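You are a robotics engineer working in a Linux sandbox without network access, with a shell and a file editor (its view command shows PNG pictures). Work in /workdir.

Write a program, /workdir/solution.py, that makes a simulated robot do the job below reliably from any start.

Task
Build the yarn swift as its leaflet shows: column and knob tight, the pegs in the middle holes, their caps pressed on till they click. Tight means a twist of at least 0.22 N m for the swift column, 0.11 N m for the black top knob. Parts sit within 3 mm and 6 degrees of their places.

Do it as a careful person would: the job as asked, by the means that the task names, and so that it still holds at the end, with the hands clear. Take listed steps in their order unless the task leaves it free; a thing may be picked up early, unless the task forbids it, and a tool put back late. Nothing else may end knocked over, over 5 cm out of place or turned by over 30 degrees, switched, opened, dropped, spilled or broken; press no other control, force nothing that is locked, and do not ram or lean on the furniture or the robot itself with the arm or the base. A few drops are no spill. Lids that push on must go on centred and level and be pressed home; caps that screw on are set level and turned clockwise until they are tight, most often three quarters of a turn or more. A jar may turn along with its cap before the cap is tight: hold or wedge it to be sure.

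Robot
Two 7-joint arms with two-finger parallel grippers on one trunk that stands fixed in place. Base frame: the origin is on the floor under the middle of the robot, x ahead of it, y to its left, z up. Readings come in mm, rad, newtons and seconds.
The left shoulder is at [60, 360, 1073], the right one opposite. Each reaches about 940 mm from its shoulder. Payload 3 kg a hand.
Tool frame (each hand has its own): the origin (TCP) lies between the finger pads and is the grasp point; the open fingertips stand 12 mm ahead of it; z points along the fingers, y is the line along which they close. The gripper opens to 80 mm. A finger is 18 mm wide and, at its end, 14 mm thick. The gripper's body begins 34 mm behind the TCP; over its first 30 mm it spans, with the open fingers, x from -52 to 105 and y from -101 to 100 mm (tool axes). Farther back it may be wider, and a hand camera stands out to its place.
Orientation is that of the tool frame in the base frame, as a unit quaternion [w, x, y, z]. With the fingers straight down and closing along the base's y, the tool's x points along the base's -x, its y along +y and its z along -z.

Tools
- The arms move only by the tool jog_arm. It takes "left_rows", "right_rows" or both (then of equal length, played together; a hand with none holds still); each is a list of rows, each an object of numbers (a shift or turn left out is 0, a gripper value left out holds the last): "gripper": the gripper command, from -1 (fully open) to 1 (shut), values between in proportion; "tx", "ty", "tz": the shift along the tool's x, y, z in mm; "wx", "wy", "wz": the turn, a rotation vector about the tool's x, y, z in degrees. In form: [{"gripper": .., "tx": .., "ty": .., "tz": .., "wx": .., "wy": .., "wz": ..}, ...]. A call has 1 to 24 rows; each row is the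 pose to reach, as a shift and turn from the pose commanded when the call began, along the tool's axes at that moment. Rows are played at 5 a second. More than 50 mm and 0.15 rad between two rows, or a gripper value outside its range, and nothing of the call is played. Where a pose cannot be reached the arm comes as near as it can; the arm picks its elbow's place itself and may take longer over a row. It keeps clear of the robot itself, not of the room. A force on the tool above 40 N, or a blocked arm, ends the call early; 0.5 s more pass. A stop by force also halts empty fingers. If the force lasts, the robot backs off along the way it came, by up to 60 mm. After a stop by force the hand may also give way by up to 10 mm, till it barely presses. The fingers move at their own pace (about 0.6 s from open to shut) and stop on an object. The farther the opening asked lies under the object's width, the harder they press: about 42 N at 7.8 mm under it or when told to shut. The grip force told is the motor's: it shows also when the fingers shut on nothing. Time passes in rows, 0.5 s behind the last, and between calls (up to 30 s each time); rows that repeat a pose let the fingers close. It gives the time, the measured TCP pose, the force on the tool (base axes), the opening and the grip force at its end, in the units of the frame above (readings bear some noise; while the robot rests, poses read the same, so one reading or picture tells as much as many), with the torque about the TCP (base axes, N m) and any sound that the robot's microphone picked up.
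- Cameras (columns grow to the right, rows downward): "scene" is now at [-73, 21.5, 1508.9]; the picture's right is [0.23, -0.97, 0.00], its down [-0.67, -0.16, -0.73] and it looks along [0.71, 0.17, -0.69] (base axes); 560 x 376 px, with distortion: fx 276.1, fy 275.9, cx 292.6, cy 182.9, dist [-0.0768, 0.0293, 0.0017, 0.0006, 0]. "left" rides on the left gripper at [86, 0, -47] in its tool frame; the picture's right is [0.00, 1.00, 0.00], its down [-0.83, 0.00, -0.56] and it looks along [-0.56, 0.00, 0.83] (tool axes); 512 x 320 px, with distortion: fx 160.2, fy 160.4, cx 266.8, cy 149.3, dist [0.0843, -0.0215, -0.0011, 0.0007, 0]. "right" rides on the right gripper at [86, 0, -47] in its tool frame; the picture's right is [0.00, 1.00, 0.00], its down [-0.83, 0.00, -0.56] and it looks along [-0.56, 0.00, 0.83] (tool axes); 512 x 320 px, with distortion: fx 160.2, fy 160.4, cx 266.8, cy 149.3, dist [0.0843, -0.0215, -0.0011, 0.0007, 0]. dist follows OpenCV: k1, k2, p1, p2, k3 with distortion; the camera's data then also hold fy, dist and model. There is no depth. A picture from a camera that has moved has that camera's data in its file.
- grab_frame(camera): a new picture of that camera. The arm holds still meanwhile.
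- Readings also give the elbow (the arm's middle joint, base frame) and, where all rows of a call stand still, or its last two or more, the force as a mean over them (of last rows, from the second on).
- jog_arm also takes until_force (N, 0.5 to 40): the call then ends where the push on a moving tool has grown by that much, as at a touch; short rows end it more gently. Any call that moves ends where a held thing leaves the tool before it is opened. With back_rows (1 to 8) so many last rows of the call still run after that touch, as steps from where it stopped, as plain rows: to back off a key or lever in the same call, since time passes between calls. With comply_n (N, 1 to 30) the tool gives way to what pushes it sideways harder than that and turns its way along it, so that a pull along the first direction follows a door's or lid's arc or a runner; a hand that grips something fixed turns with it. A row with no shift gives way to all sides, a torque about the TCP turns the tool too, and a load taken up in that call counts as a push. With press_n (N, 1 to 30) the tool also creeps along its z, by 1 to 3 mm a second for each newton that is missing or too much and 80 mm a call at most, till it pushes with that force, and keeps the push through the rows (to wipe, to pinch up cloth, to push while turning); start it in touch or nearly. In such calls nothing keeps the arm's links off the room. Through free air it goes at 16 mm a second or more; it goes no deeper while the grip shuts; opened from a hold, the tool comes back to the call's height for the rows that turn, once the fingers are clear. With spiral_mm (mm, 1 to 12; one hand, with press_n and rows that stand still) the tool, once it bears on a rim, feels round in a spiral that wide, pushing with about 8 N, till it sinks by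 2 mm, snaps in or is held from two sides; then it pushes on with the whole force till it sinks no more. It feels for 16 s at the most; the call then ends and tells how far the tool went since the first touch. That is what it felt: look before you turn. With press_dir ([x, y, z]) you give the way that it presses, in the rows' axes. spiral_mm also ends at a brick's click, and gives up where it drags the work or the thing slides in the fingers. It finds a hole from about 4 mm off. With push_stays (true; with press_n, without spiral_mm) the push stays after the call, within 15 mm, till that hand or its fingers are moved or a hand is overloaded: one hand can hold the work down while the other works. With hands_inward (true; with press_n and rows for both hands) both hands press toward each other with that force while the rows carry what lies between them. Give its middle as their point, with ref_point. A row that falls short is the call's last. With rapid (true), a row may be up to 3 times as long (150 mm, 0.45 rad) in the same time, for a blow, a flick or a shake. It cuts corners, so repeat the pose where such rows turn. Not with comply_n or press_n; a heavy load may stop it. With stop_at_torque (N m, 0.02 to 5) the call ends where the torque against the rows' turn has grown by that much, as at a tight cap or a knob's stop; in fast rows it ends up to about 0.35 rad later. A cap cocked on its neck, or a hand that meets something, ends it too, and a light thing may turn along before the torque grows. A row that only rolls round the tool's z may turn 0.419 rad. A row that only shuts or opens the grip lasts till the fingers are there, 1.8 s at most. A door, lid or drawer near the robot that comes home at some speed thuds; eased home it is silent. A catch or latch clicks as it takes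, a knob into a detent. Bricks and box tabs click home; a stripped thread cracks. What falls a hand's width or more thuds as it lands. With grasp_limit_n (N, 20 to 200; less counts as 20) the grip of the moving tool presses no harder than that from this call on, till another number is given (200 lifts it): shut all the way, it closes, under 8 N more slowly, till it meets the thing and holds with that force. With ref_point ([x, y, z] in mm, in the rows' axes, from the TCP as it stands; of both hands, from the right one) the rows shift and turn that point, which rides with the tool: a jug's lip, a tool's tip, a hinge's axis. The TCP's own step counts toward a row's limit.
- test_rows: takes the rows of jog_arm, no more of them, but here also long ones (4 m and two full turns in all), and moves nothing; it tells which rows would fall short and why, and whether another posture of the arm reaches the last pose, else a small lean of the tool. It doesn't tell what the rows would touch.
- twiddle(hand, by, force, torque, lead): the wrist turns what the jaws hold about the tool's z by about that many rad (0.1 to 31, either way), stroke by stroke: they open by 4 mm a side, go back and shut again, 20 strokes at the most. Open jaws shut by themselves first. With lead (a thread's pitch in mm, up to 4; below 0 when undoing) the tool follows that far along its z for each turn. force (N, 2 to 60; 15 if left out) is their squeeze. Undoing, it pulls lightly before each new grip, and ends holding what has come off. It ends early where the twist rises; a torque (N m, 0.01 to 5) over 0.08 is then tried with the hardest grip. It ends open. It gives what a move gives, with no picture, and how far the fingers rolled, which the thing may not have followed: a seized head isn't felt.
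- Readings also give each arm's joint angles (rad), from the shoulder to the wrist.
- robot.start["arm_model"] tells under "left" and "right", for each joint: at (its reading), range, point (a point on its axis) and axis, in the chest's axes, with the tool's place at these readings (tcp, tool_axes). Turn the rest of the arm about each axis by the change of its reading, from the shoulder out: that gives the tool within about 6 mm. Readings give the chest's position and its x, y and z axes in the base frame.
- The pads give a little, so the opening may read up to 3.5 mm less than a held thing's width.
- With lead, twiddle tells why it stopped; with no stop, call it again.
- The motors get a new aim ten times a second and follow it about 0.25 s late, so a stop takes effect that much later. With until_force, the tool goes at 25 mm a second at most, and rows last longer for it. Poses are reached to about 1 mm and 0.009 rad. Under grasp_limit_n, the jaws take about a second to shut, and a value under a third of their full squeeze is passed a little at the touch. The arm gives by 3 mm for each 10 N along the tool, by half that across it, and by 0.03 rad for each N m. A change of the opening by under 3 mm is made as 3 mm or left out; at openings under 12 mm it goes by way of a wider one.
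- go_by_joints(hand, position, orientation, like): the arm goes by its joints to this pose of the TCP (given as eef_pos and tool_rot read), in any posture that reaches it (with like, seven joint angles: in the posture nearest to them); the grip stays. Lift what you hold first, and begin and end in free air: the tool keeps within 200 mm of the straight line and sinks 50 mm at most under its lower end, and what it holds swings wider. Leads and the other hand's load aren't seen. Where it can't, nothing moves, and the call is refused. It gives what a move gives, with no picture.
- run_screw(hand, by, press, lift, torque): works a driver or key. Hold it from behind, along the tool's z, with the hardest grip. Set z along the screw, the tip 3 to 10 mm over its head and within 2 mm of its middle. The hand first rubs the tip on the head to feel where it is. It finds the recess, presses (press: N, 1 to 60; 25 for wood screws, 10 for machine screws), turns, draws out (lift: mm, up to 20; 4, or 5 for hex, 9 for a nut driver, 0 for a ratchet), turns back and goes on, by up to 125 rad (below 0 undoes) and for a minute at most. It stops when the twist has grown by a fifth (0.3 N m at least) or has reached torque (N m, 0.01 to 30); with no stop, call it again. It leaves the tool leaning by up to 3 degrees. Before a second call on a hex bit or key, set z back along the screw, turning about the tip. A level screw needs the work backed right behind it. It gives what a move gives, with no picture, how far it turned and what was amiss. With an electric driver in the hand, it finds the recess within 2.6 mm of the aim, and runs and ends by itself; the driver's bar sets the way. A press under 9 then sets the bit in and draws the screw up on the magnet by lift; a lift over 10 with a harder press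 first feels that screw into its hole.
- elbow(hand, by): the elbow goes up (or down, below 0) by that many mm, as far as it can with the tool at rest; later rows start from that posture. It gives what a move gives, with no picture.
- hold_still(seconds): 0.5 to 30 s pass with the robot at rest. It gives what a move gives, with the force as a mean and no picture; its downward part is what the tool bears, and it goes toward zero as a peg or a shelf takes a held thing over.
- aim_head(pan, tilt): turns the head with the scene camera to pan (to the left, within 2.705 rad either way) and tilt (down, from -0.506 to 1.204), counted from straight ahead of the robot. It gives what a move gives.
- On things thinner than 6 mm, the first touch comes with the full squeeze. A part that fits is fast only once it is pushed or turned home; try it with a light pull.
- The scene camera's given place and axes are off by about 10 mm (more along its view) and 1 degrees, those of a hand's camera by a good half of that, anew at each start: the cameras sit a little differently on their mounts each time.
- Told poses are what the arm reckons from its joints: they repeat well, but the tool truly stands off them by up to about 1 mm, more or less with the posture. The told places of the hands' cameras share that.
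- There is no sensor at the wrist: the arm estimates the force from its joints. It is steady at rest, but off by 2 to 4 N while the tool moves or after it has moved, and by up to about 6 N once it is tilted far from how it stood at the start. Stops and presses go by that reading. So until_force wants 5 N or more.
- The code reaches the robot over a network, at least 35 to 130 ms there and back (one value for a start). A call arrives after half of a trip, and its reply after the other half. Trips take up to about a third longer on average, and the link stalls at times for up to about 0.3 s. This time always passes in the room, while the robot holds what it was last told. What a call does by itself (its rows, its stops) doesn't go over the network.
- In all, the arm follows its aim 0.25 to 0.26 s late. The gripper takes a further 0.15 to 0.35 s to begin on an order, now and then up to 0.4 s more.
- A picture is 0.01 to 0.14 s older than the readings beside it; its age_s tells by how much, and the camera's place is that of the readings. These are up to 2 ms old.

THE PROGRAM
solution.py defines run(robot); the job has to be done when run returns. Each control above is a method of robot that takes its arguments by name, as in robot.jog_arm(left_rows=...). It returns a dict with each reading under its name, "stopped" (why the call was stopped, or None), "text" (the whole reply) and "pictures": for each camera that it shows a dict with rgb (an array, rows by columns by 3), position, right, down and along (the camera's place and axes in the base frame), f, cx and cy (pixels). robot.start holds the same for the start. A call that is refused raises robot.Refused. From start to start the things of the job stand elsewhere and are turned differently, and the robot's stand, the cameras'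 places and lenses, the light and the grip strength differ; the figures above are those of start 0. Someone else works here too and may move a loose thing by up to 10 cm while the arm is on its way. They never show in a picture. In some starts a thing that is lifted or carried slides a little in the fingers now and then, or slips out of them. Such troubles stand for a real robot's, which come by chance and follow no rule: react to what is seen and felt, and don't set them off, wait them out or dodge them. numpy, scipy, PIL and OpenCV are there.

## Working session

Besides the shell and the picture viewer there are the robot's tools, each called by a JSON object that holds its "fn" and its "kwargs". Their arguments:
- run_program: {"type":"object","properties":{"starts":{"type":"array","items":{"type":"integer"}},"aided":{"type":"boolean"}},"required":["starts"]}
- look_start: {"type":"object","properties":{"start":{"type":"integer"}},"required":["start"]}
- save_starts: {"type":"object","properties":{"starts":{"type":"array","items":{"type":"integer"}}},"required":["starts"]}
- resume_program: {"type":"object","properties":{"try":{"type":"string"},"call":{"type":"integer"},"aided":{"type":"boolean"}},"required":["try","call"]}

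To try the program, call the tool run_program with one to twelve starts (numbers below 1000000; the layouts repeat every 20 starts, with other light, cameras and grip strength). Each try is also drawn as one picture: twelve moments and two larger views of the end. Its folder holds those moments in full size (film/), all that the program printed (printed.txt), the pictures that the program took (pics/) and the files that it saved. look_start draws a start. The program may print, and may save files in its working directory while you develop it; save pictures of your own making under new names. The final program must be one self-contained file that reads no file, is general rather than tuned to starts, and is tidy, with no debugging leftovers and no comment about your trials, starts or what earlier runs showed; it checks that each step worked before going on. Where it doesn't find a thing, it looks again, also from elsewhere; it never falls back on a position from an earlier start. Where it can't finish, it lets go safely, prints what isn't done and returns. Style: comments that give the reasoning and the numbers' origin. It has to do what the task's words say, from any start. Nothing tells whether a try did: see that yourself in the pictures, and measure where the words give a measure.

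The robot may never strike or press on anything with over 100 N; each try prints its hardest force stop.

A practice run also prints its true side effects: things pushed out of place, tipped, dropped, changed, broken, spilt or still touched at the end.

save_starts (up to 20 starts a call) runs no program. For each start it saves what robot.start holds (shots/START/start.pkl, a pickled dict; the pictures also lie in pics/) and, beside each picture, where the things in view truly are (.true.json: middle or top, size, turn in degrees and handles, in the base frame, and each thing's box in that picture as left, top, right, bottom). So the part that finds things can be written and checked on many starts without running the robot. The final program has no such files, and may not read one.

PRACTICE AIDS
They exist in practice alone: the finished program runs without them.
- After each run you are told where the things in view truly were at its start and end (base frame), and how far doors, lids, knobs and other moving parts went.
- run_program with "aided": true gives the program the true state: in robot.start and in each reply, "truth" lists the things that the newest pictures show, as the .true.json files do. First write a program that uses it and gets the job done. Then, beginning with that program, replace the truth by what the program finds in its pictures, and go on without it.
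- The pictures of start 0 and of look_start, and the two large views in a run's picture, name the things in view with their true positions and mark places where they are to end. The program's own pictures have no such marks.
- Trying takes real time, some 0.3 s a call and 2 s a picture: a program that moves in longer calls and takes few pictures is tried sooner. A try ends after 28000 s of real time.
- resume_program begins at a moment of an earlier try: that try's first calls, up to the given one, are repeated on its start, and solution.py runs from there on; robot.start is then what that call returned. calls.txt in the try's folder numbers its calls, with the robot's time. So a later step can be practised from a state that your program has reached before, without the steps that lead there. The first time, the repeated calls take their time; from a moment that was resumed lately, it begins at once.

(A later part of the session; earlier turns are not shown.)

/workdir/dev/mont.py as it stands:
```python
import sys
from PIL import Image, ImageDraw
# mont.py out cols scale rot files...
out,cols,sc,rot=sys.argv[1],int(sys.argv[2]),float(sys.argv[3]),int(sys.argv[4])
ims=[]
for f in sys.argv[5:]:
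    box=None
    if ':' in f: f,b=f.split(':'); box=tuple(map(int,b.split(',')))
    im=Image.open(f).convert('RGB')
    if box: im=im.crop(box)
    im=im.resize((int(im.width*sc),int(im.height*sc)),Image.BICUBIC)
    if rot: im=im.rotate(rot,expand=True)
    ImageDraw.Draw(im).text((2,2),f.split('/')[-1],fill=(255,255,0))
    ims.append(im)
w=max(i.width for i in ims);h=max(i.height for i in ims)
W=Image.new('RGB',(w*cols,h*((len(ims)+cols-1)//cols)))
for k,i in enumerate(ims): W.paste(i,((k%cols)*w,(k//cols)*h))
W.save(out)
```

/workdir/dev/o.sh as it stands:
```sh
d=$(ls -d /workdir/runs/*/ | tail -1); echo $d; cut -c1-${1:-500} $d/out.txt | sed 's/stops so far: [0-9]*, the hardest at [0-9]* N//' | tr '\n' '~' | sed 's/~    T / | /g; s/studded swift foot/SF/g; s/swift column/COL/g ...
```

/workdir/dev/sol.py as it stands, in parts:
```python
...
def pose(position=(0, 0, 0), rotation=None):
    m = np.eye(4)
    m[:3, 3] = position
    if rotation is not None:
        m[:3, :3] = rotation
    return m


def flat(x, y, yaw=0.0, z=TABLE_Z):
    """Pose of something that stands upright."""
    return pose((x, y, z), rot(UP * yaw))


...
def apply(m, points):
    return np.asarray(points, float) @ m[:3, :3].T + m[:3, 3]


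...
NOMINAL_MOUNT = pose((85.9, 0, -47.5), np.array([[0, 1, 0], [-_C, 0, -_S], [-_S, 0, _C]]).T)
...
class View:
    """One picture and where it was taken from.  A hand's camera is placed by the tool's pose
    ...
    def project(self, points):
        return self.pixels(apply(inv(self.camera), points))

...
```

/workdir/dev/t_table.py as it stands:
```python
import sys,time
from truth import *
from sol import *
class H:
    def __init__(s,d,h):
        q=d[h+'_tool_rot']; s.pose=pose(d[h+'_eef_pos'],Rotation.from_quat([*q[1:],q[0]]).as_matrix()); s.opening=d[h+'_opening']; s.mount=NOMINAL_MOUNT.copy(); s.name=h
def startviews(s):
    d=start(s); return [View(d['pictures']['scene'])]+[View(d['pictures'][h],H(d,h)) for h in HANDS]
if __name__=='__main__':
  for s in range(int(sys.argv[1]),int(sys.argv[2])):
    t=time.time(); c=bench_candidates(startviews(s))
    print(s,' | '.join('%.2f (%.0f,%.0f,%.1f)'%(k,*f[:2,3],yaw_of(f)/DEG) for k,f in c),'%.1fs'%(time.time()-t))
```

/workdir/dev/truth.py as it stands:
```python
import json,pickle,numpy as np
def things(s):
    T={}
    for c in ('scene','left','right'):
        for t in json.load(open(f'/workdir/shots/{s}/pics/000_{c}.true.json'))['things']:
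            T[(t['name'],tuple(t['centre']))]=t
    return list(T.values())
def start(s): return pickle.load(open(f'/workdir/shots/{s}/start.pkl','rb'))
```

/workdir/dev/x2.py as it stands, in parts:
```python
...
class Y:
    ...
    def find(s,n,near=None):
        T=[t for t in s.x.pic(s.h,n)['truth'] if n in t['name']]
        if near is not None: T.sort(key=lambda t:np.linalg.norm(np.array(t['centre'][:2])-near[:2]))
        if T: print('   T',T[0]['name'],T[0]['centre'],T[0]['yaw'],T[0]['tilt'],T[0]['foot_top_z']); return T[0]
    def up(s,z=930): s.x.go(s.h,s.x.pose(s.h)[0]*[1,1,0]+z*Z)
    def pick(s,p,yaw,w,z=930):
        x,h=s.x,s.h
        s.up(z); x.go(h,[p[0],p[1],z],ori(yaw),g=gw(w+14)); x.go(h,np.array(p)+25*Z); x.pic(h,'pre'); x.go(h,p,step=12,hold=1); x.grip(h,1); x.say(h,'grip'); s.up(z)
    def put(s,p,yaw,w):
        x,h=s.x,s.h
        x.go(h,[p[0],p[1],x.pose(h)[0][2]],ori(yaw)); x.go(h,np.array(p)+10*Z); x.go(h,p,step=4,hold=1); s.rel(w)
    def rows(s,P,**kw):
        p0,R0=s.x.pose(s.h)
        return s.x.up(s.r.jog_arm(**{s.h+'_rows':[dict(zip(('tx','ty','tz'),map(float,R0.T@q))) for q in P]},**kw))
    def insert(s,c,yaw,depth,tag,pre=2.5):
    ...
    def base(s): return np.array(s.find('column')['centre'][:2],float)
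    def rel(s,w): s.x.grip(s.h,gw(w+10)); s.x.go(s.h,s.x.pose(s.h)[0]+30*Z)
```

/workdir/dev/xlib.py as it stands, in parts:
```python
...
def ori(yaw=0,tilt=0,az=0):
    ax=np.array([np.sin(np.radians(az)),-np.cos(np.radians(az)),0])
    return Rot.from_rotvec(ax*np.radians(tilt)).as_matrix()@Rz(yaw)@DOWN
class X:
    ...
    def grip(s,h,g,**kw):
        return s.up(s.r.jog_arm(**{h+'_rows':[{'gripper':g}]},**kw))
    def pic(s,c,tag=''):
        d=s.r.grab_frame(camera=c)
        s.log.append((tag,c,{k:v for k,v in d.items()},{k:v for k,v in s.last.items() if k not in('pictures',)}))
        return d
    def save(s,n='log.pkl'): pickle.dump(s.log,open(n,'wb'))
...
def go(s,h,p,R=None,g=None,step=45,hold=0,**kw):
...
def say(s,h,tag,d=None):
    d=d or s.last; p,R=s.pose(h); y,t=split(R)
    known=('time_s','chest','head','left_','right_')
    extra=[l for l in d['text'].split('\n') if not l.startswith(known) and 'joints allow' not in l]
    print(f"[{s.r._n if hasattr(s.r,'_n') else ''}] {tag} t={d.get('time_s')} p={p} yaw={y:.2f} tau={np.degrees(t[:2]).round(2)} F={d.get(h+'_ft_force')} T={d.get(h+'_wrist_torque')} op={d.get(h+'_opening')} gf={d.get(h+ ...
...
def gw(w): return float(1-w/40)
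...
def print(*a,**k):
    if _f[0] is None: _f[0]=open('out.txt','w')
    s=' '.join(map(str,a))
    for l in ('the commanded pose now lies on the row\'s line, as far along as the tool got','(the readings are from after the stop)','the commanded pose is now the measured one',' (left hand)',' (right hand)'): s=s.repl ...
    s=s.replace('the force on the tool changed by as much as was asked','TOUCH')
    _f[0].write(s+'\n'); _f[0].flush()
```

```bash
cd /workdir && sh dev/o.sh | cut -c1-170; cd runs/016*; python ../../dev/mont.py ../../view/a.png 3 1 180 $(ls pics/*.png | tail -8)
```

```text
/workdir/runs/016_start6/
[4] r t=7.6 p=[ 560.3 -129.6 1060.4] yaw=90.18 tau=[45.08 -0.1 ] F=[-0.2, 1, -1.1] T=[-0.03, -0.09, 0.21] op=80 gf=0.1
[25] z686 y0 reach 53.1 t=38.6 p=[412.9 198.8 686.4] yaw=0.11 tau=[ 0.23 -0.11] F=[-1.4, 1.4, 0.1] T=[-0.14, -0.11, -0.02] op=80 gf=0 stopped in row 20: TOUCH; 
[28] z686 y-25 reach 59.5 t=45.2 p=[406.5 198.9 685.6] yaw=-24.82 tau=[ 0.06 -0.25] F=[-1.2, 1.2, 0.3] T=[-0.21, -0.11, 0.16] op=80 gf=0 stopped in row 18: TOUCH; 
[31] z686 y-50 reach 89 t=50.6 p=[377.  199.2 686.6] yaw=-50.31 tau=[-0.01  0.26] F=[-0.3, 1.1, -0.3] T=[-0.09, -0.04, -0.04] op=80 gf=0.1 stopped in row 12: TOUCH; 
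[34] z686 y-90 reach 101.4 t=55.5 p=[364.6 198.7 687.7] yaw=-90.16 tau=[ 0.32 -0.32] F=[-7.2, -0.5, 1.4] T=[-0.19, -0.35, -0.1] op=80 gf=0.2 stopped in row 9: TOUCH; 
[37] z686 y-120 reach 95.4 t=60.4 p=[370.6 200.4 686.9] yaw=-120.51 tau=[ 0.33 -0.34] F=[-4.5, 0.1, 0.4] T=[-0.04, -0.2, -0.09] op=80 gf=0.1 stopped in row 10: TOUCH; 
[40] z686 y-150 reach 96.2 t=65.3 p=[369.8 200.5 686.1] yaw=-150.09 tau=[-0.06  0.22] F=[1.4, 0.8, 0.6] T=[-0.1, -0.04, 0.02] op=80 gf=0 stopped in row 10: TOUCH; 
[43] z686 y-180 reach 102.9 t=69.8 p=[363.1 200.3 686.7] yaw=-179.89 tau=[-0.11 -0.  ] F=[0.7, 0.3, -0.1] T=[0.02, 0.02, 0.1] op=80 gf=0 stopped in row 8: TOUCH; 
[49] z650 y0 reach 53.3 t=82.5 p=[412.7 199.6 650.8] yaw=0.34 tau=[0.46 0.12] F=[-0.6, 1.4, 0] T=[-0.2, -0.17, 0.01] op=80 gf=0.1 stopped in row 20: TOUCH; 
[52] z650 y-45 reach 83.6 t=88.6 p=[382.4 200.3 649.8] yaw=-44.77 tau=[-0.19 -0.17] F=[-0.4, 0.7, 0.2] T=[-0.13, 0.06, 0.17] op=80 gf=0.1 stopped in row 13: TOUCH; 
[55] z650 y-90 reach 100.5 t=93.9 p=[365.5 200.8 650. ] yaw=-90.08 tau=[0.   0.32] F=[-1.7, 0.8, -0.4] T=[-0.12, -0.09, -0.03] op=80 gf=0.1 stopped in row 9: TOUCH; 
[58] z650 y-135 reach 86.6 t=99.7 p=[379.4 199.7 649.8] yaw=-134.97 tau=[0.11 0.04] F=[0.1, 0.3, 1.3] T=[0.07, -0.1, -0.01] op=80 gf=0 stopped in row 12: TOUCH; 
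[61] z650 y-180 reach 110.1 t=104.2 p=[355.9 199.8 649.8] yaw=-179.66 tau=[-0.34 -0.  ] F=[0.1, 1.5, 0.8] T=[-0.14, -0.01, -0.08] op=80 gf=0.1 stopped in row 7: TOUCH; 
[67] z610 y0 reach 44.5 t=117.5 p=[421.5 200.1 610.1] yaw=-0.00 tau=[ 0.   -0.11] F=[-0.5, 1.7, 0.8] T=[-0.23, 0.01, 0.1] op=80 gf=0.1 stopped in row 20: TOUCH; 
[70] z610 y-90 reach 93.2 t=124.3 p=[372.8 200.1 609.8] yaw=-89.84 tau=[-0.24  0.24] F=[-0.2, 0.3, -0.5] T=[-0.18, 0.04, 0] op=80 gf=0.1 stopped in row 11: TOUCH; 
[73] z610 y-180 reach 44.4 t=133.1 p=[421.6 199.9 610. ] yaw=179.77 tau=[ 0.46 -0.34] F=[-1.9, 0.4, 2.1] T=[-0.17, -0.26, 0] op=80 gf=0.1 stopped in row 20: TOUCH; 
76 141.6 s jog_arm
```

View /workdir/view/a.png

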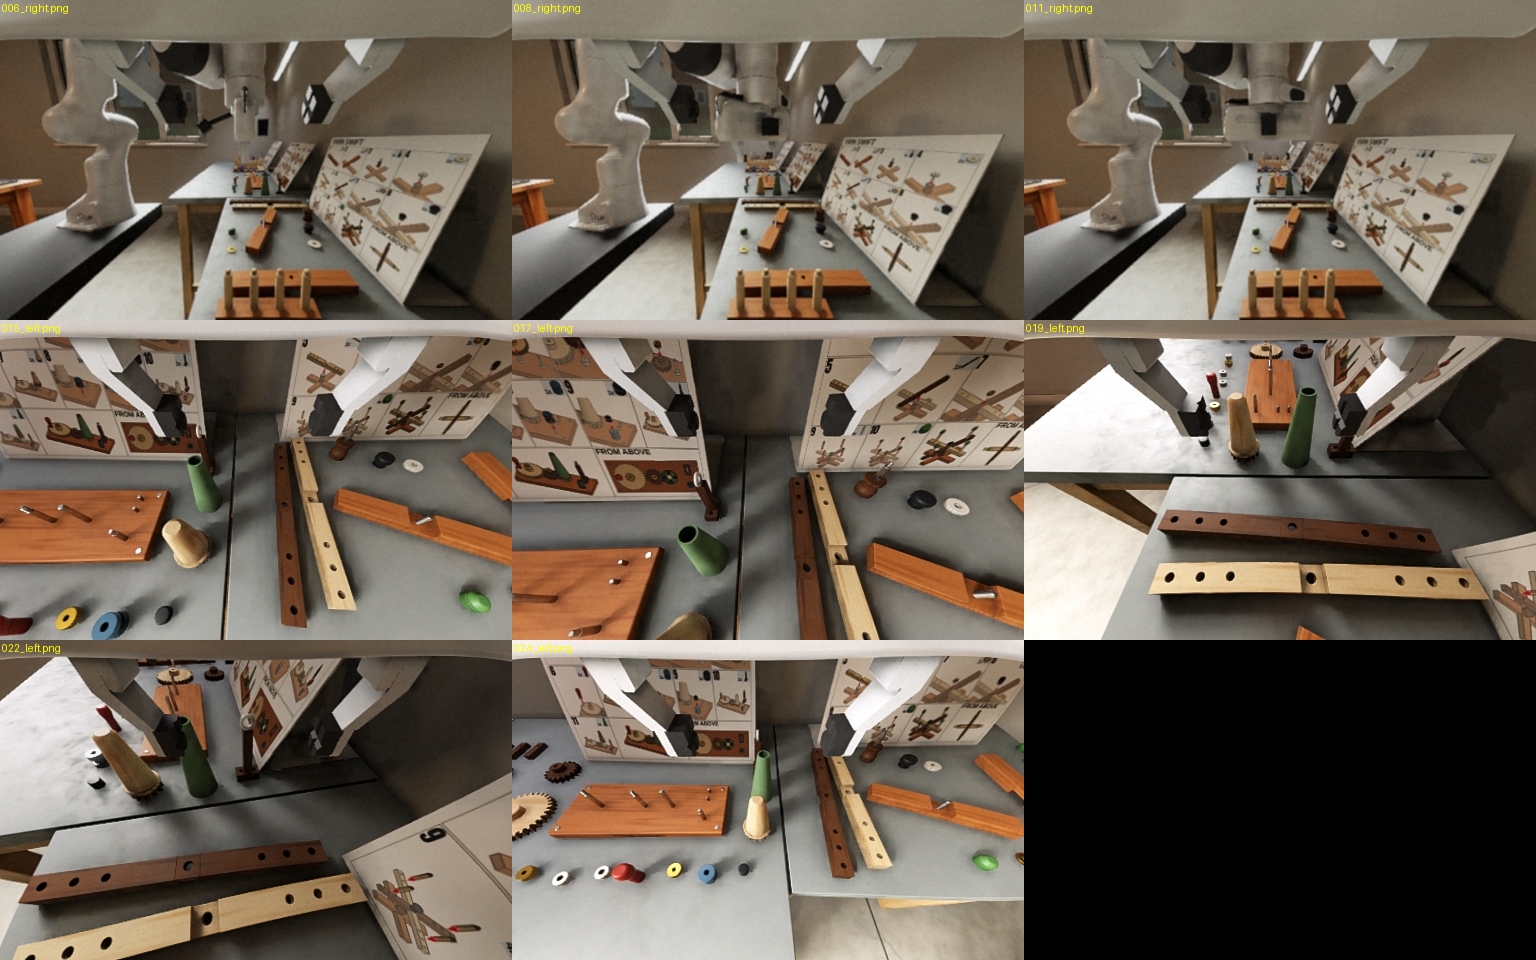

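```bash
cd /workdir/runs/016*; python ../../dev/mont.py ../../view/a.png 3 4 180 pics/006_right.png:200,140,330,270 pics/008_right.png:200,140,330,270 pics/011_right.png:200,140,330,270
cd /workdir/dev; cat > nb2.py <<'E'
from t_table import *
import pickle
def load(f,mounts={}):
    V=[]
    for tag,c,d,last in pickle.load(open(f,'rb')):
        if c=='scene': V.append(View(d['pictures'][c])); continue
        h=H(last,c); 
        if c in mounts: h.mount=NOMINAL_MOUNT@pose((0,0,0),rot(np.radians(mounts[c][3:]))); h.mount[:3,3]+=mounts[c][:3]
        v=View(d['pictures'][c],h); v.tag=tag; v.truth=d.get('truth'); V.append(v)
    return V
if __name__=='__main__':
    V=load('../runs/016_start6/log.pkl',{'left':np.array([4.7,1.5,-7,.35,.33,-.11])})
    F=flat(466,-124)
    T=[]
    for v in V[3:]:
        im=cv2.resize(v.rgb.astype(np.uint8),None,fx=2,fy=2,interpolation=cv2.INTER_CUBIC)
        def line(P,c):
            uv,ok=v.project(apply(F,P)); 
            for p in uv[ok]: cv2.circle(im,tuple(((p+.5)*2-.5).round().astype(int).tolist()),0,c,1)
        a=np.linspace(0,6.28,60)
        for X,Y,r0,r1,h in((109,721,24,12,102),(196,712,22,12,120),(278,712,15,10,100)):
            for r,z in((r0,0),(r1,h)): line(np.c_[X+r*np.cos(a),Y+r*np.sin(a),z+0*a],(255,0,255))
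        t=np.linspace(0,1,200)[:,None]
        for p,q in(((0,670,0),(500,670,0)),((0,0,0),(0,670,0)),((371,139,0),(371,561,0)),((371,561,0),(445,561,299)),((500,0,0),(500,670,0)),((312,735,0),(312,1100,0)),((312,735,0),(386,735,299))): line(np.array(p)*(1-t)+np.array(q)*t,(0,255,255))
        T.append(im[::-1,::-1])
    cv2.imwrite('../view/b.png',np.vstack([np.hstack(T[:2]),np.hstack(T[2:4])])[...,::-1])
E
python nb2.py
```

```text
(no output)
```

View /workdir/view/a.png

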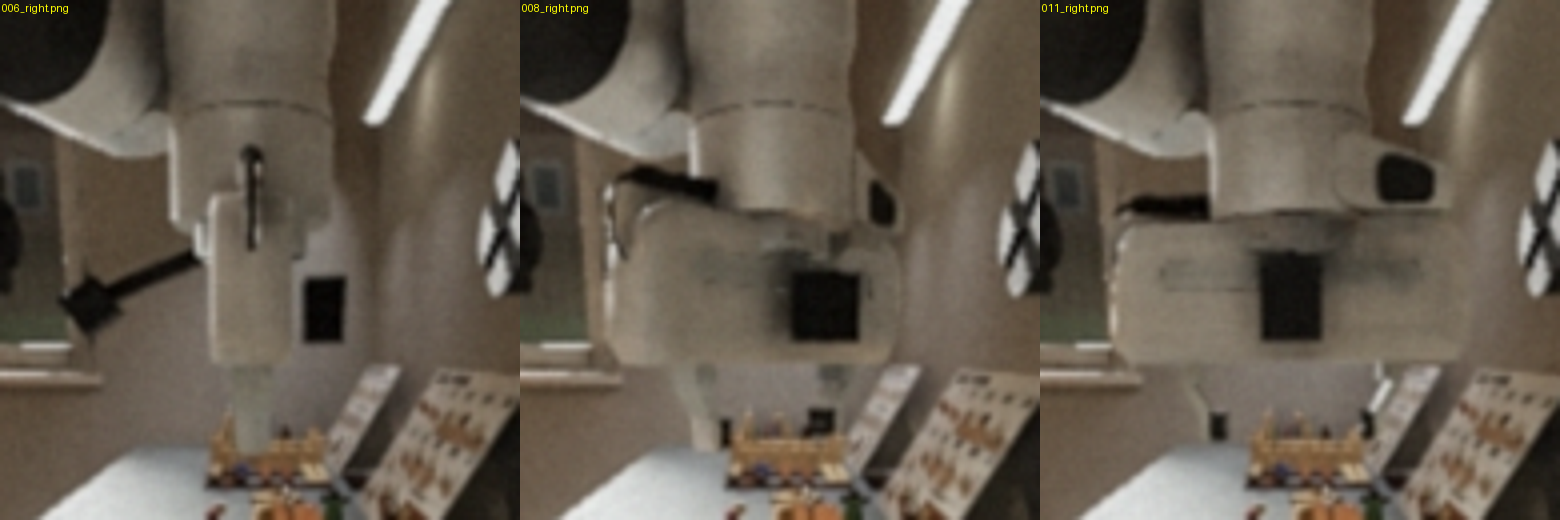

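View /workdir/view/b.png

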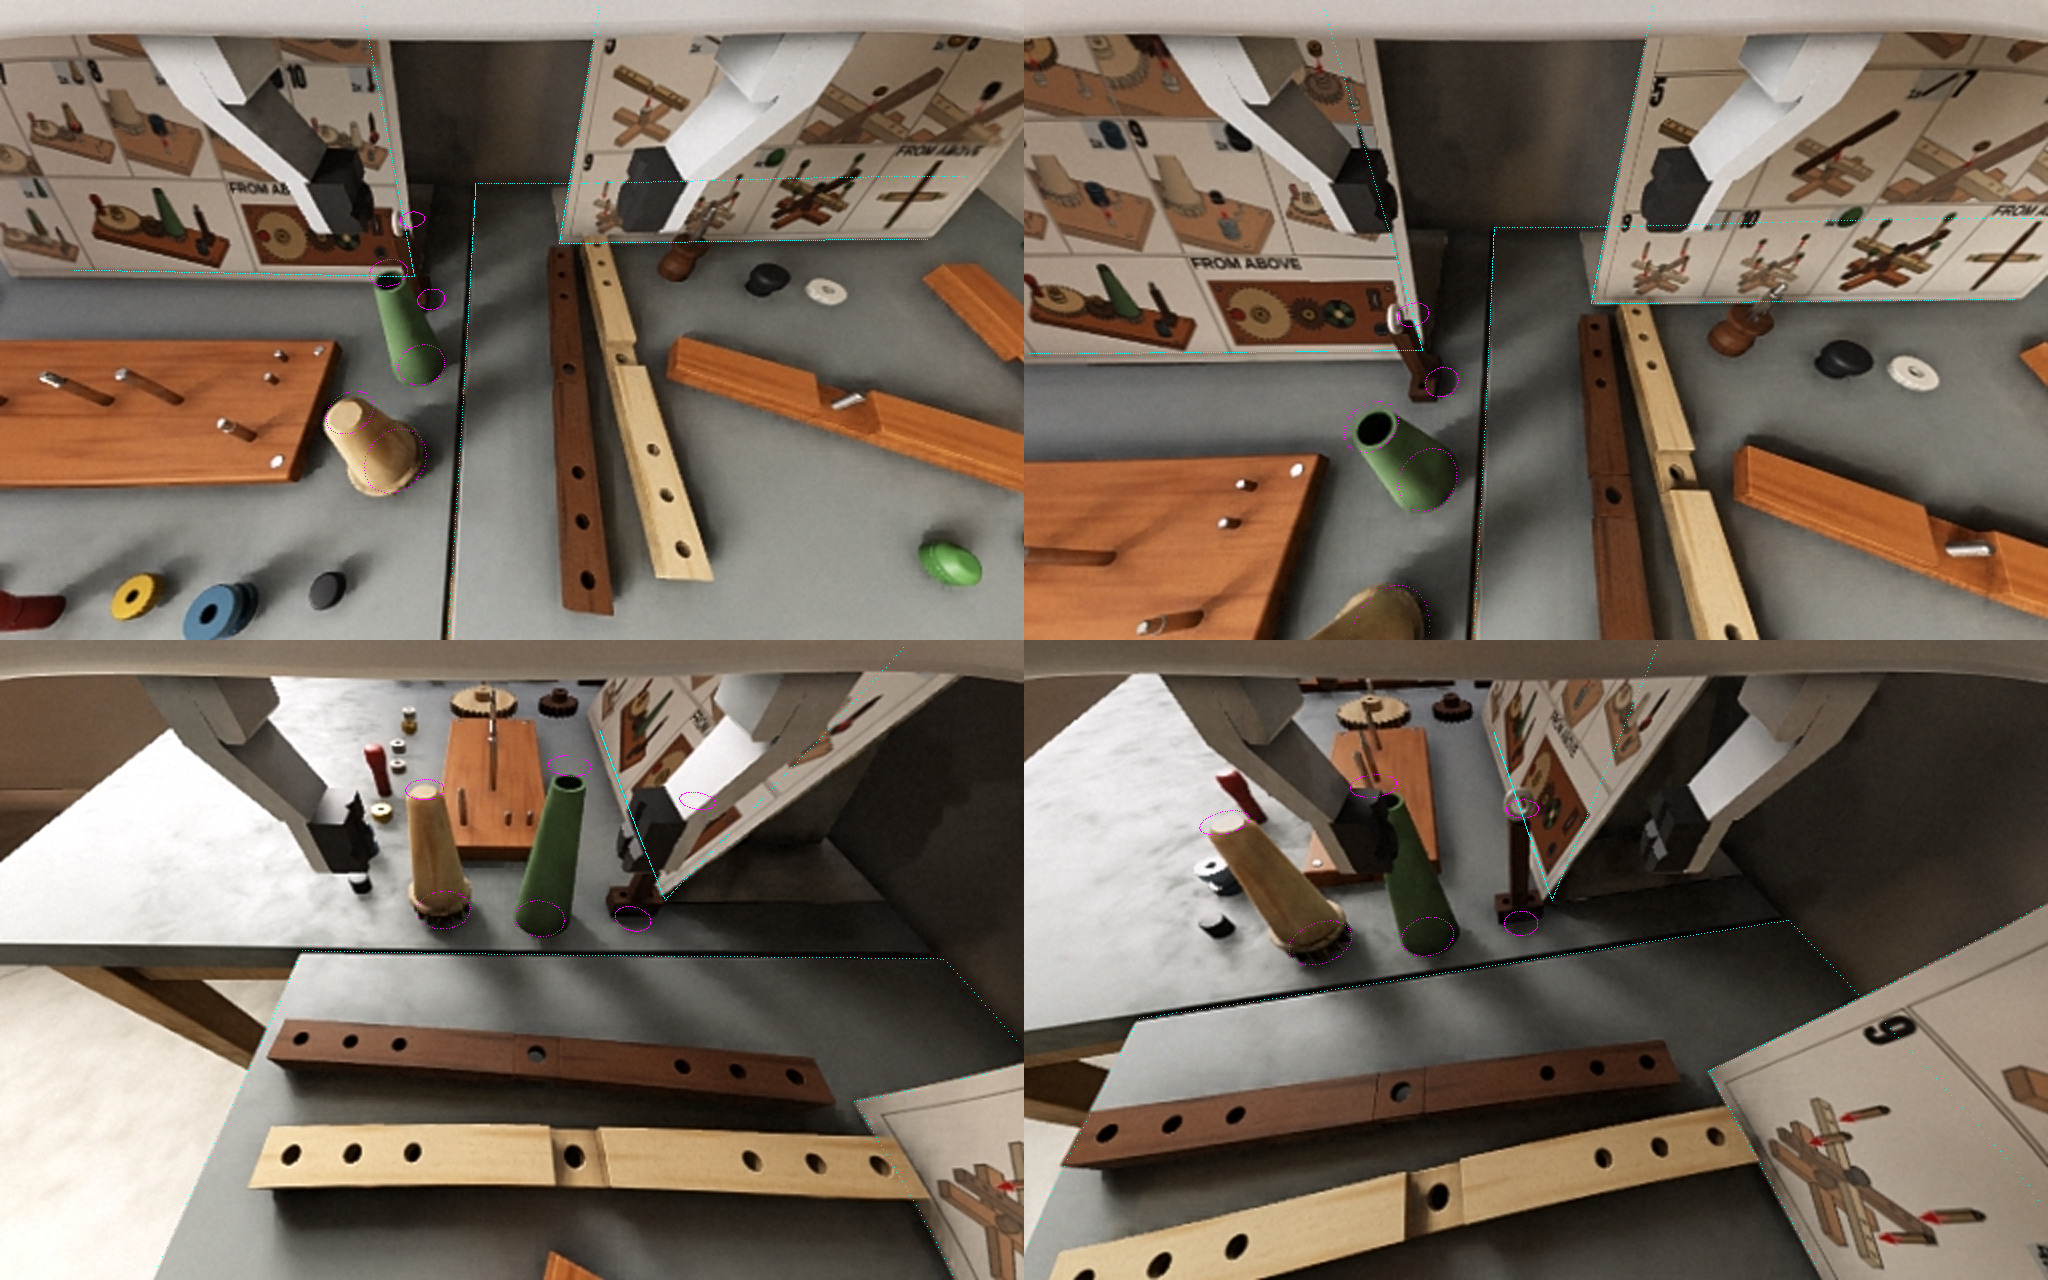

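```bash
cd /workdir
cat > solution.py <<'E'
import sys,os,time
sys.path.insert(0,'/workdir/dev')
from x2 import *
from xlib import print
def run(robot):
    s=Y(robot); x=s.x; h=s.h
    s.put([600,64,770.3],-90,32); s.up(); x.go(h,[600,200,930],ori(0)); S=s.base()
    s.pick([751,173,757.7],-10,32); s.insert([*S,838+12.7],-10,28,'ring'); s.rel(32); S=s.base()
    s.pick([665,400,757.7],0,26); s.insert([*S,838+12.7],-40,23,'pale'); s.rel(26); S=s.base(); y=s.find('pale')['yaw']
    # friction drag
    s.up(); x.go(h,[648,452,930],ori(86),g=-1); x.go(h,[648,452,782]); x.go(h,[648,452,774.5],step=2,hold=1); x.say(h,'on top'); s.find('dark')
    s.rows([[0,8.*k,0] for k in(1,2,3,3)]); x.say(h,'dragged'); s.find('dark')
    s.rows([[8.*k,0,0] for k in(1,2,3,3)]); x.say(h,'dragged'); s.find('dark')
    s.rows([[-8.*k,-8.*k,0] for k in(1,2,3,3)]); x.say(h,'dragged'); s.up(); D=s.find('dark')
    s.pick([*D['centre'][:2],765],D['yaw'],26); s.insert([*S,853],(y+90+90)%180-90,8,'dark'); s.rel(26); s.find('dark'); s.find('pale'); S=s.base()
    s.up(); x.go(h,[500,510,930],ori(-90)); W=s.find('washer')['centre']
    s.pick([*W[:2],757.5],-90,24); s.insert([*S,838+12.5],0,4.5,'washer'); s.rel(24); s.find('washer'); S=s.base(); K=s.find('knob')['centre']
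    s.pick([*K[:2],767],-90,32); s.insert([*S,847+22],0,10,'knob'); s.find('knob'); s.rel(32); s.find('knob')
    x.save()
E
```

```text
(no output)
```

{"fn": "resume_program", "kwargs": {"try": "014_start6", "call": 262, "aided": true}}

```text
start 6: the program ran to its end; ended at 524 s after 110 calls; force stops 0; side effects: none; picture: runs/017_start6/film.png
truly, at the start (base frame, mm): studded swift foot middle [621.0, 244.0, 762.0], turned -112.0 degrees; cross foot middle [651.0, 46.0, 756.0], turned 2.0 degrees; white bearing ring middle [751.0, 173.0, 748.0], turned 9.0 degrees; brass washer middle [523.0, 150.0, 747.0], turned -179.0 degrees; pale swift arm middle [665.0, 400.0, 755.0], turned 0.0 degrees; dark swift arm middle [648.0, 452.0, 755.0], turned -4.0 degrees; skein peg middle [532.0, -7.0, 791.0], turned -90.0 degrees; skein peg middle [574.0, -7.0, 791.0], turned -90.0 degrees; skein peg middle [616.0, -7.0, 791.0], turned -90.0 degrees; skein peg middle [658.0, -7.0, 791.0], turned -90.0 degrees; swift column middle [786.0, 314.0, 785.0], turned -133.0 degrees; black top knob middle [758.0, 235.0, 757.0], turned -28.0 degrees; green peg cap middle [517.0, 228.0, 754.0], turned -42.0 degrees; green peg cap middle [516.0, -65.0, 754.0], turned -82.0 degrees; green peg cap middle [769.0, -74.0, 754.0], turned 59.0 degrees; green peg cap middle [818.0, -96.0, 754.0], turned -134.0 degrees
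truly, at the end (base frame, mm): studded swift foot middle [628.0, 241.0, 762.0], turned -130.0 degrees; cross foot middle [627.0, 241.0, 756.0], turned -40.0 degrees; brass washer middle [628.0, 241.0, 835.0], turned 142.0 degrees; pale swift arm middle [628.0, 241.0, 823.0], turned -40.0 degrees; dark swift arm middle [628.0, 241.0, 823.0], turned 50.0 degrees; skein peg middle [532.0, -7.0, 791.0], turned -90.0 degrees; skein peg middle [574.0, -7.0, 791.0], turned -90.0 degrees; skein peg middle [616.0, -7.0, 791.0], turned -90.0 degrees; skein peg middle [658.0, -7.0, 791.0], turned -90.0 degrees; swift column middle [628.0, 241.0, 807.0], turned -171.0 degrees; black top knob middle [628.0, 241.0, 857.0], turned -28.0 degrees; green peg cap middle [517.0, 228.0, 754.0], turned -42.0 degrees; green peg cap middle [516.0, -65.0, 754.0], turned -82.0 degrees; green peg cap middle [769.0, -74.0, 754.0], turned 59.0 degrees; green peg cap middle [818.0, -96.0, 754.0], turned -134.0 degrees; yarn swift leaflet middle [894.0, 225.0, 892.0], turned -90.0 degrees
```

```bash
cd /workdir && sh dev/o.sh | cut -c1-170
```

```text
/workdir/runs/017_start6/
   T COL [628, 242, 807] -171 0 [767, 847]
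[16] grip t=416.5 p=[751.  173.3 757.9] yaw=-9.98 tau=[-0.22  0.13] F=[1.3, 2, 0.3] T=[-0.25, 0.18, 0.12] op=31 gf=23.7 
[21] ring above t=422.3 p=[627.8 241.9 852.5] yaw=-9.98 tau=[0.24 0.09] F=[0.3, 0.6, 1.8] T=[-0.05, -0.01, 0.02] op=31 gf=23.9 
[22] ring touch t=423.7 p=[627.8 242.  847.6] yaw=-9.98 tau=[0.24 0.09] F=[0.4, 1.1, 1.5] T=[-0.1, 0.18, 0.07] op=31 gf=23.3 
[23] ring down t=426.7 p=[627.8 242.  822.1] yaw=-9.98 tau=[0.24 0.09] F=[1.2, 0.9, 0.8] T=[-0.16, -0.01, 0.11] op=31 gf=24 
   T COL [628, 242, 807] -171 0 [767, 847]
[32] grip t=435.4 p=[665.4 401.1 757.3] yaw=0.11 tau=[-0.11  0.11] F=[-0.2, 2.1, 4.4] T=[0.15, 0.03, 0.15] op=25.8 gf=23.7 
[37] pale above t=441.1 p=[627.5 241.8 853.4] yaw=-39.88 tau=[-0.19 -0.18] F=[0.9, 0.9, 0.5] T=[-0.09, 0.06, 0.05] op=25.8 gf=24.1 
[38] pale touch t=442.5 p=[627.7 241.4 848.5] yaw=-39.88 tau=[-0.19 -0.18] F=[1.2, 0.9, 0.4] T=[-0.2, 0.17, 0.07] op=25.8 gf=23.9 
[39] pale down t=445.1 p=[627.7 242.  827.6] yaw=-39.88 tau=[-0.19 -0.18] F=[1.1, 0.7, 1.2] T=[-0.13, 0.14, 0.01] op=25.8 gf=23.7 
   T COL [628, 242, 807] -171 0 [767, 847]
   T pale swift arm [628, 242, 823] -40 0 [813, 833]
[47] on top t=455.5 p=[648.3 452.  777.2] yaw=85.87 tau=[-0.4  0.1] F=[-2.4, 1.1, 10.7] T=[-0.12, 0.19, 0.06] op=80 gf=0 
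   T dark swift arm [648, 452, 755] -4 0 [745, 765]
[49] dragged t=457.1 p=[649.1 475.1 777.4] yaw=85.87 tau=[-0.4  0.1] F=[3.6, -2.2, 6.5] T=[0.06, 0.26, 0.12] op=79.8 gf=0.2 
   T dark swift arm [648, 472, 755] -4 0 [745, 765]
[51] dragged t=458.5 p=[671.6 476.6 777.2] yaw=86.03 tau=[-0.32  0.01] F=[-4.8, 1.5, 8.4] T=[-0.18, 0.09, 0.14] op=79.8 gf=0 
   T dark swift arm [671, 473, 755] -4 0 [745, 765]
[53] dragged t=460.1 p=[649.4 452.6 777.5] yaw=85.87 tau=[-0.08  0.08] F=[5.2, 4.8, 7.8] T=[-0.06, 0.52, 0.04] op=79.5 gf=0.1 
   T dark swift arm [648, 449, 755] -4 0 [745, 765]
[61] grip t=469.6 p=[647.7 449.2 764.1] yaw=-4.01 tau=[-0.12 -0.23] F=[0.9, 0.5, 0.1] T=[-0.03, 0.11, 0.18] op=25.8 gf=23.8 
[66] dark above t=475.9 p=[627.7 241.7 854.7] yaw=49.90 tau=[0.1  0.05] F=[0.3, 1.3, 1.2] T=[-0.27, 0.09, 0.09] op=25.8 gf=24.1 
[67] dark touch t=477.3 p=[627.7 241.8 850. ] yaw=49.90 tau=[0.1  0.05] F=[1, 0.7, 0.3] T=[-0.11, 0.03, 0.06] op=25.8 gf=24 
[68] dark down t=478.7 p=[627.9 241.7 845.1] yaw=49.90 tau=[0. 0.] F=[1.1, 0.8, 3.1] T=[-0.09, 0.04, 0.15] op=25.8 gf=23.9 
   T dark swift arm [629, 242, 823] 50 0 [813, 833]
   T pale swift arm [628, 242, 823] -40 0 [813, 833]
   T COL [628, 242, 807] -171 0 [767, 847]
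   T brass washer [501, 509, 747] 51 0 [745, 749]
[82] grip t=492.4 p=[500.3 509.3 757.4] yaw=-89.92 tau=[0.32 0.  ] F=[1, 0.2, 0.2] T=[-0.09, 0.07, 0.08] op=22 gf=24.2 
[87] washer above t=499.5 p=[627.7 241.8 852.9] yaw=0.11 tau=[-0.23 -0.  ] F=[1.4, 0.2, 1.4] T=[-0.04, 0.21, 0.1] op=22 gf=24.3 
[88] washer touch t=500.9 p=[628.1 241.9 847.9] yaw=0.11 tau=[-0.23 -0.  ] F=[0.5, 1, 0.7] T=[-0.21, 0.11, 0.29] op=22 gf=24.2 
[89] washer down t=501.9 p=[628.  241.9 846. ] yaw=0.11 tau=[-0.23 -0.  ] F=[0.7, 1.6, 0.8] T=[-0.3, 0.01, 0.13] op=22 gf=24.1 
   T brass washer [628, 241, 835] 142 0 [833, 837]
   T COL [628, 242, 807] -171 0 [767, 847]
   T black top knob [600, 63, 757] -118 0 [745, 770]
[100] grip t=512.2 p=[599.1  62.8 766.3] yaw=-90.08 tau=[-0.08 -0.24] F=[0.4, -0.7, 0] T=[0.09, -0.07, -0.03] op=30.4 gf=23.9 
[105] knob above t=519.1 p=[628.  241.3 871.5] yaw=-0.34 tau=[ 0.23 -0.  ] F=[0.9, 1.3, 0.2] T=[-0.16, 0.02, 0.18] op=30.2 gf=23.9 
[106] knob touch t=520.5 p=[628.3 241.5 866.9] yaw=-0.34 tau=[ 0.23 -0.  ] F=[0.2, 0.9, 0.9] T=[-0.05, 0.01, 0.22] op=30.2 gf=23.9 
[107] knob down t=521.9 p=[628.  241.5 865.2] yaw=-0.34 tau=[ 0.23 -0.  ] F=[0, 1.3, 1.8] T=[-0.19, -0.11, 0.16] op=30.2 gf=24.1  stopped in row 4: TOUCH; 
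   T black top knob [628, 241, 857] -28 0 [844, 869]
   T black top knob [628, 241, 857] -28 0 [844, 869]
372 524.0 s grab_frame
```

```bash
cd /workdir
cat > solution.py <<'E'
import sys,os,time
sys.path.insert(0,'/workdir/dev')
from x2 import *
from xlib import print
def run(robot):
    s=Y(robot); x=s.x; h=s.h; S=np.array([628,241.3,0])
    z=866.
    for k in range(12):
        x.go(h,S+z*Z,ori(75),g=gw(42),hold=1); x.grip(h,1,grasp_limit_n=20); x.say(h,'grip')
        T=[]
        for j in range(3):
            d=x.up(robot.jog_arm(left_rows=[{'wz':22.5*i,'tz':.06*i} for i in range(1,5)],stop_at_torque=.14)); T.append(d['left_wrist_torque'][2])
            if d['stopped']: break
        x.say(h,'turned %s'%T); K=s.find('knob'); s.find('studded')
        if d['stopped']: break
        x.grip(h,gw(42)); z=K['foot_top_z'][0]+22
    for k in range(2):
        T=[]
        for j in range(10):
            d=x.up(robot.jog_arm(left_rows=[{'wz':2},{'wz':4}],press_n=10)); T.append(d['left_wrist_torque'][2])
        x.say(h,'slow %s'%T); K=s.find('knob'); s.find('studded'); s.find('dark')
    x.grip(h,gw(42)); s.up()
    x.save()
E
```

```text
(no output)
```

{"fn": "resume_program", "kwargs": {"try": "017_start6", "call": 372, "aided": true}}

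```text
start 6: the program ran to its end; ended at 557 s after 35 calls; force stops 0; side effects: none; picture: runs/018_start6/film.png
truly, at the start (base frame, mm): studded swift foot middle [621.0, 244.0, 762.0], turned -112.0 degrees; cross foot middle [651.0, 46.0, 756.0], turned 2.0 degrees; white bearing ring middle [751.0, 173.0, 748.0], turned 9.0 degrees; brass washer middle [523.0, 150.0, 747.0], turned -179.0 degrees; pale swift arm middle [665.0, 400.0, 755.0], turned 0.0 degrees; dark swift arm middle [648.0, 452.0, 755.0], turned -4.0 degrees; skein peg middle [532.0, -7.0, 791.0], turned -90.0 degrees; skein peg middle [574.0, -7.0, 791.0], turned -90.0 degrees; skein peg middle [616.0, -7.0, 791.0], turned -90.0 degrees; skein peg middle [658.0, -7.0, 791.0], turned -90.0 degrees; swift column middle [786.0, 314.0, 785.0], turned -133.0 degrees; black top knob middle [758.0, 235.0, 757.0], turned -28.0 degrees; green peg cap middle [517.0, 228.0, 754.0], turned -42.0 degrees; green peg cap middle [516.0, -65.0, 754.0], turned -82.0 degrees; green peg cap middle [769.0, -74.0, 754.0], turned 59.0 degrees; green peg cap middle [818.0, -96.0, 754.0], turned -134.0 degrees
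truly, at the end (base frame, mm): studded swift foot middle [629.0, 240.0, 762.0], turned -130.0 degrees; cross foot middle [628.0, 241.0, 756.0], turned -40.0 degrees; brass washer middle [629.0, 240.0, 835.0], turned 142.0 degrees; pale swift arm middle [629.0, 241.0, 823.0], turned -40.0 degrees; dark swift arm middle [629.0, 241.0, 823.0], turned 50.0 degrees; skein peg middle [532.0, -7.0, 791.0], turned -90.0 degrees; skein peg middle [574.0, -7.0, 791.0], turned -90.0 degrees; skein peg middle [616.0, -7.0, 791.0], turned -90.0 degrees; skein peg middle [658.0, -7.0, 791.0], turned -90.0 degrees; swift column middle [629.0, 240.0, 807.0], turned -171.0 degrees; black top knob middle [629.0, 240.0, 856.0], turned 159.0 degrees; green peg cap middle [517.0, 228.0, 754.0], turned -42.0 degrees; green peg cap middle [516.0, -65.0, 754.0], turned -82.0 degrees; green peg cap middle [769.0, -74.0, 754.0], turned 59.0 degrees; green peg cap middle [818.0, -96.0, 754.0], turned -134.0 degrees; yarn swift leaflet middle [894.0, 225.0, 892.0], turned -90.0 degrees
```

```bash
cd /workdir && sh dev/o.sh | cut -c1-250
```

```text
/workdir/runs/018_start6/
[4] grip t=529.3 p=[628.1 241.4 865.7] yaw=75.05 tau=[-0.16  0.02] F=[0.1, 0.4, 0.8] T=[0, 0.04, 0.13] op=30.7 gf=18.6 
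[6] turned [-0.1, 0] t=532.4 p=[627.9 241.4 865.4] yaw=-19.45 tau=[0.02 0.11] F=[0.8, 0.8, 0.4] T=[-0.29, 0.14, 0] op=30.4 gf=18.6  stopped in row 2: the torque grew by the amount asked; 
   T black top knob [628, 241, 856] -121 0 [844, 869]
   T SF [628, 241, 762] -130 0 [745, 779]
[18] slow [0.05, 0.15, 0.08, 0.07, -0.01, -0.12, 0.1, -0.01, 0.12, -0.1] t=542.7 p=[628.5 241.3 864.8] yaw=-59.75 tau=[-0.16 -0.04] F=[-0.6, 2, 12.6] T=[-0.16, 0.13, -0.1] op=30.4 gf=18.2 
   T black top knob [629, 241, 856] -161 0 [844, 869]
   T SF [629, 241, 762] -130 0 [745, 779]
   T dark swift arm [629, 241, 823] 50 0 [813, 833]
[31] slow [0.05, 0.14, 0.1, 0.16, 0.04, 0.03, 0.06, 0.07, 0.08, 0.08] t=553 p=[628.5 240.9 864.6] yaw=-99.49 tau=[-0.09 -0.07] F=[0.4, 1.9, 9.2] T=[-0.23, -0.02, 0.08] op=30.4 gf=18.1 
   T black top knob [629, 240, 856] 159 0 [844, 869]
   T SF [629, 240, 762] -130 0 [745, 779]
   T dark swift arm [629, 240, 823] 50 0 [813, 833]
407 556.6 s jog_arm
```

```bash
cd /workdir && cat > solution.py <<'E'
import sys,os,time
sys.path.insert(0,'/workdir/dev')
from x2 import *
from xlib import print
def run(robot):
    s=Y(robot); x=s.x; h=s.h; S=np.array([628,241.3,0])
    z=866.
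    for k in range(11):
        x.go(h,S+z*Z,ori(75),g=gw(42),hold=1); x.grip(h,1,grasp_limit_n=20)
        T=[];F=[]
        for j in range(6):
            d=x.up(robot.jog_arm(left_rows=[{'wz':22.5*i,'tz':.06*i} for i in range(1,3)])); T.append(d['left_wrist_torque'][2]); F.append(d['left_ft_force'][2])
        print(k,T,F,x.pose(h)[0]); 
        t=x.pic(h)['truth']; g={n:[(a['centre'],a['yaw'],a['foot_top_z']) for a in t if n in a['name']] for n in('knob','studded','dark')}; print(g)
        x.grip(h,gw(42)); z=g['knob'][0][2][0]+22
    s.up()
    x.save()
E
```

```text
(no output)
```

{"fn": "resume_program", "kwargs": {"try": "017_start6", "call": 372, "aided": true}}

```text
start 6: the program ran to its end; ended at 707 s after 122 calls; force stops 0; side effects: none; picture: runs/019_start6/film.png
truly, at the start (base frame, mm): studded swift foot middle [621.0, 244.0, 762.0], turned -112.0 degrees; cross foot middle [651.0, 46.0, 756.0], turned 2.0 degrees; white bearing ring middle [751.0, 173.0, 748.0], turned 9.0 degrees; brass washer middle [523.0, 150.0, 747.0], turned -179.0 degrees; pale swift arm middle [665.0, 400.0, 755.0], turned 0.0 degrees; dark swift arm middle [648.0, 452.0, 755.0], turned -4.0 degrees; skein peg middle [532.0, -7.0, 791.0], turned -90.0 degrees; skein peg middle [574.0, -7.0, 791.0], turned -90.0 degrees; skein peg middle [616.0, -7.0, 791.0], turned -90.0 degrees; skein peg middle [658.0, -7.0, 791.0], turned -90.0 degrees; swift column middle [786.0, 314.0, 785.0], turned -133.0 degrees; black top knob middle [758.0, 235.0, 757.0], turned -28.0 degrees; green peg cap middle [517.0, 228.0, 754.0], turned -42.0 degrees; green peg cap middle [516.0, -65.0, 754.0], turned -82.0 degrees; green peg cap middle [769.0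, -74.0, 754.0], turned 59.0 degrees; green peg cap middle [818.0, -96.0, 754.0], turned -134.0 degrees
truly, at the end (base frame, mm): studded swift foot middle [627.0, 240.0, 762.0], turned 66.0 degrees; cross foot middle [627.0, 240.0, 756.0], turned 156.0 degrees; brass washer middle [626.0, 240.0, 835.0], turned 101.0 degrees; pale swift arm middle [626.0, 239.0, 823.0], turned -81.0 degrees; dark swift arm middle [626.0, 240.0, 823.0], turned 9.0 degrees; skein peg middle [532.0, -7.0, 791.0], turned -90.0 degrees; skein peg middle [574.0, -7.0, 791.0], turned -90.0 degrees; skein peg middle [616.0, -7.0, 791.0], turned -90.0 degrees; skein peg middle [658.0, -7.0, 791.0], turned -90.0 degrees; swift column middle [627.0, 240.0, 807.0], turned 26.0 degrees; black top knob middle [627.0, 240.0, 851.0], turned 169.0 degrees; green peg cap middle [508.0, 301.0, 754.0], turned 20.0 degrees; green peg cap middle [516.0, -65.0, 754.0], turned -82.0 degrees; green peg cap middle [769.0, -74.0, 754.0], turned 59.0 degrees; green peg cap middle [818.0, -96.0, 754.0], turned -134.0 degrees; yarn swift leaflet middle [894.0, 225.0, 892.0], turned -90.0 degrees
```

```bash
cd /workdir && sh dev/o.sh | cut -c1-250
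```

```text
/workdir/runs/019_start6/
0 [0.1, 0.06, -0.02, 0.01, 0.12, 0.04] [1.2, 0.5, 0.1, 0.3, 0.1, 0.4] [628.  241.8 865.3]
{'knob': [([629, 241, 856], 63, [843, 868])], 'studded': [([629, 241, 762], -131, [745, 779])], 'dark': [([629, 241, 823], 50, [813, 833])]}
1 [0.05, 0.03, -0.05, 0.07, 0.04, 0.04] [1.3, -0.9, -0.4, 0.8, 0.4, 0.1] [627.7 241.  863.8]
{'knob': [([628, 241, 855], 154, [843, 868])], 'studded': [([628, 241, 762], -130, [745, 779])], 'dark': [([627, 241, 823], 50, [813, 833])]}
2 [0.05, 0.03, 0.05, 0.15, -0.03, -0.08] [-1.1, -1, 0.7, -0.4, -0.4, 0.1] [627.6 242.  864.1]
{'knob': [([628, 241, 854], -115, [842, 867])], 'studded': [([628, 241, 762], -131, [745, 779])], 'dark': [([628, 241, 823], 50, [813, 833])]}
3 [0, 0.02, 0.15, 0.03, -0.01, 0.01] [-0.1, -0.4, 0.1, 0.4, 0.1, 0.3] [627.6 240.5 863.4]
{'knob': [([628, 240, 854], -24, [841, 866])], 'studded': [([628, 240, 762], -131, [745, 779])], 'dark': [([628, 240, 823], 50, [813, 833])]}
4 [0.05, 0.07, 0.13, -0.01, 0.09, -0.01] [-0.1, -0.6, -0.8, -0.8, 0.1, 0.5] [627.9 241.7 862. ]
{'knob': [([629, 241, 853], 66, [840, 865])], 'studded': [([629, 241, 762], -130, [745, 779])], 'dark': [([628, 241, 823], 50, [813, 833])]}
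5 [0.04, 0.06, 0.07, 0.04, -0.05, -0.02] [-1, 0.3, -0.3, 0.5, 1.3, -0.9] [627.9 241.5 861.3]
{'knob': [([628, 241, 852], 156, [840, 865])], 'studded': [([628, 241, 762], -130, [745, 779])], 'dark': [([628, 241, 823], 50, [813, 833])]}
6 [0.05, 0, -0.03, 0.03, -0.03, 0.02] [-0.8, -1.4, 0.2, 0, -0.2, 0.1] [628.  241.2 861.7]
{'knob': [([628, 241, 851], -114, [839, 864])], 'studded': [([628, 241, 762], -130, [745, 779])], 'dark': [([628, 241, 823], 50, [813, 833])]}
7 [0.08, 0, 0.11, -0.03, -0.03, 0.11] [0.4, -0.5, -0.7, 1.2, 0, -0.1] [628.6 241.2 860.5]
{'knob': [([629, 241, 851], -23, [838, 863])], 'studded': [([629, 241, 762], -133, [745, 779])], 'dark': [([629, 241, 823], 48, [813, 833])]}
8 [0.08, 0.34, 0.41, 0.41, 0.35, 0.36] [0.1, 3.2, 3.5, 3.2, 2.5, 3.1] [627.6 241.1 860.2]
{'knob': [([628, 241, 851], 177, [838, 863])], 'studded': [([628, 241, 762], 74, [745, 779])], 'dark': [([629, 241, 823], -46, [813, 833])]}
9 [0.15, 0.11, 0.32, 0.39, 0.33, 0.45] [0.7, 1.1, 1.9, 4.7, 3.3, 2.8] [627.7 241.5 860.5]
{'knob': [([627, 241, 851], -4, [838, 863])], 'studded': [([627, 241, 762], -107, [745, 779])], 'dark': [([627, 241, 823], 158, [813, 833])]}
10 [0.32, 0.31, 0.29, 0.5, 0.44, 0.2] [0.1, -0.7, 2.7, 3.2, 4.1, 1.9] [627.7 240.3 860.5]
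{'knob': [([627, 240, 851], 169, [838, 863])], 'studded': [([627, 240, 762], 66, [745, 779])], 'dark': [([626, 240, 823], 9, [813, 833])]}
494 707.2 s jog_arm
```

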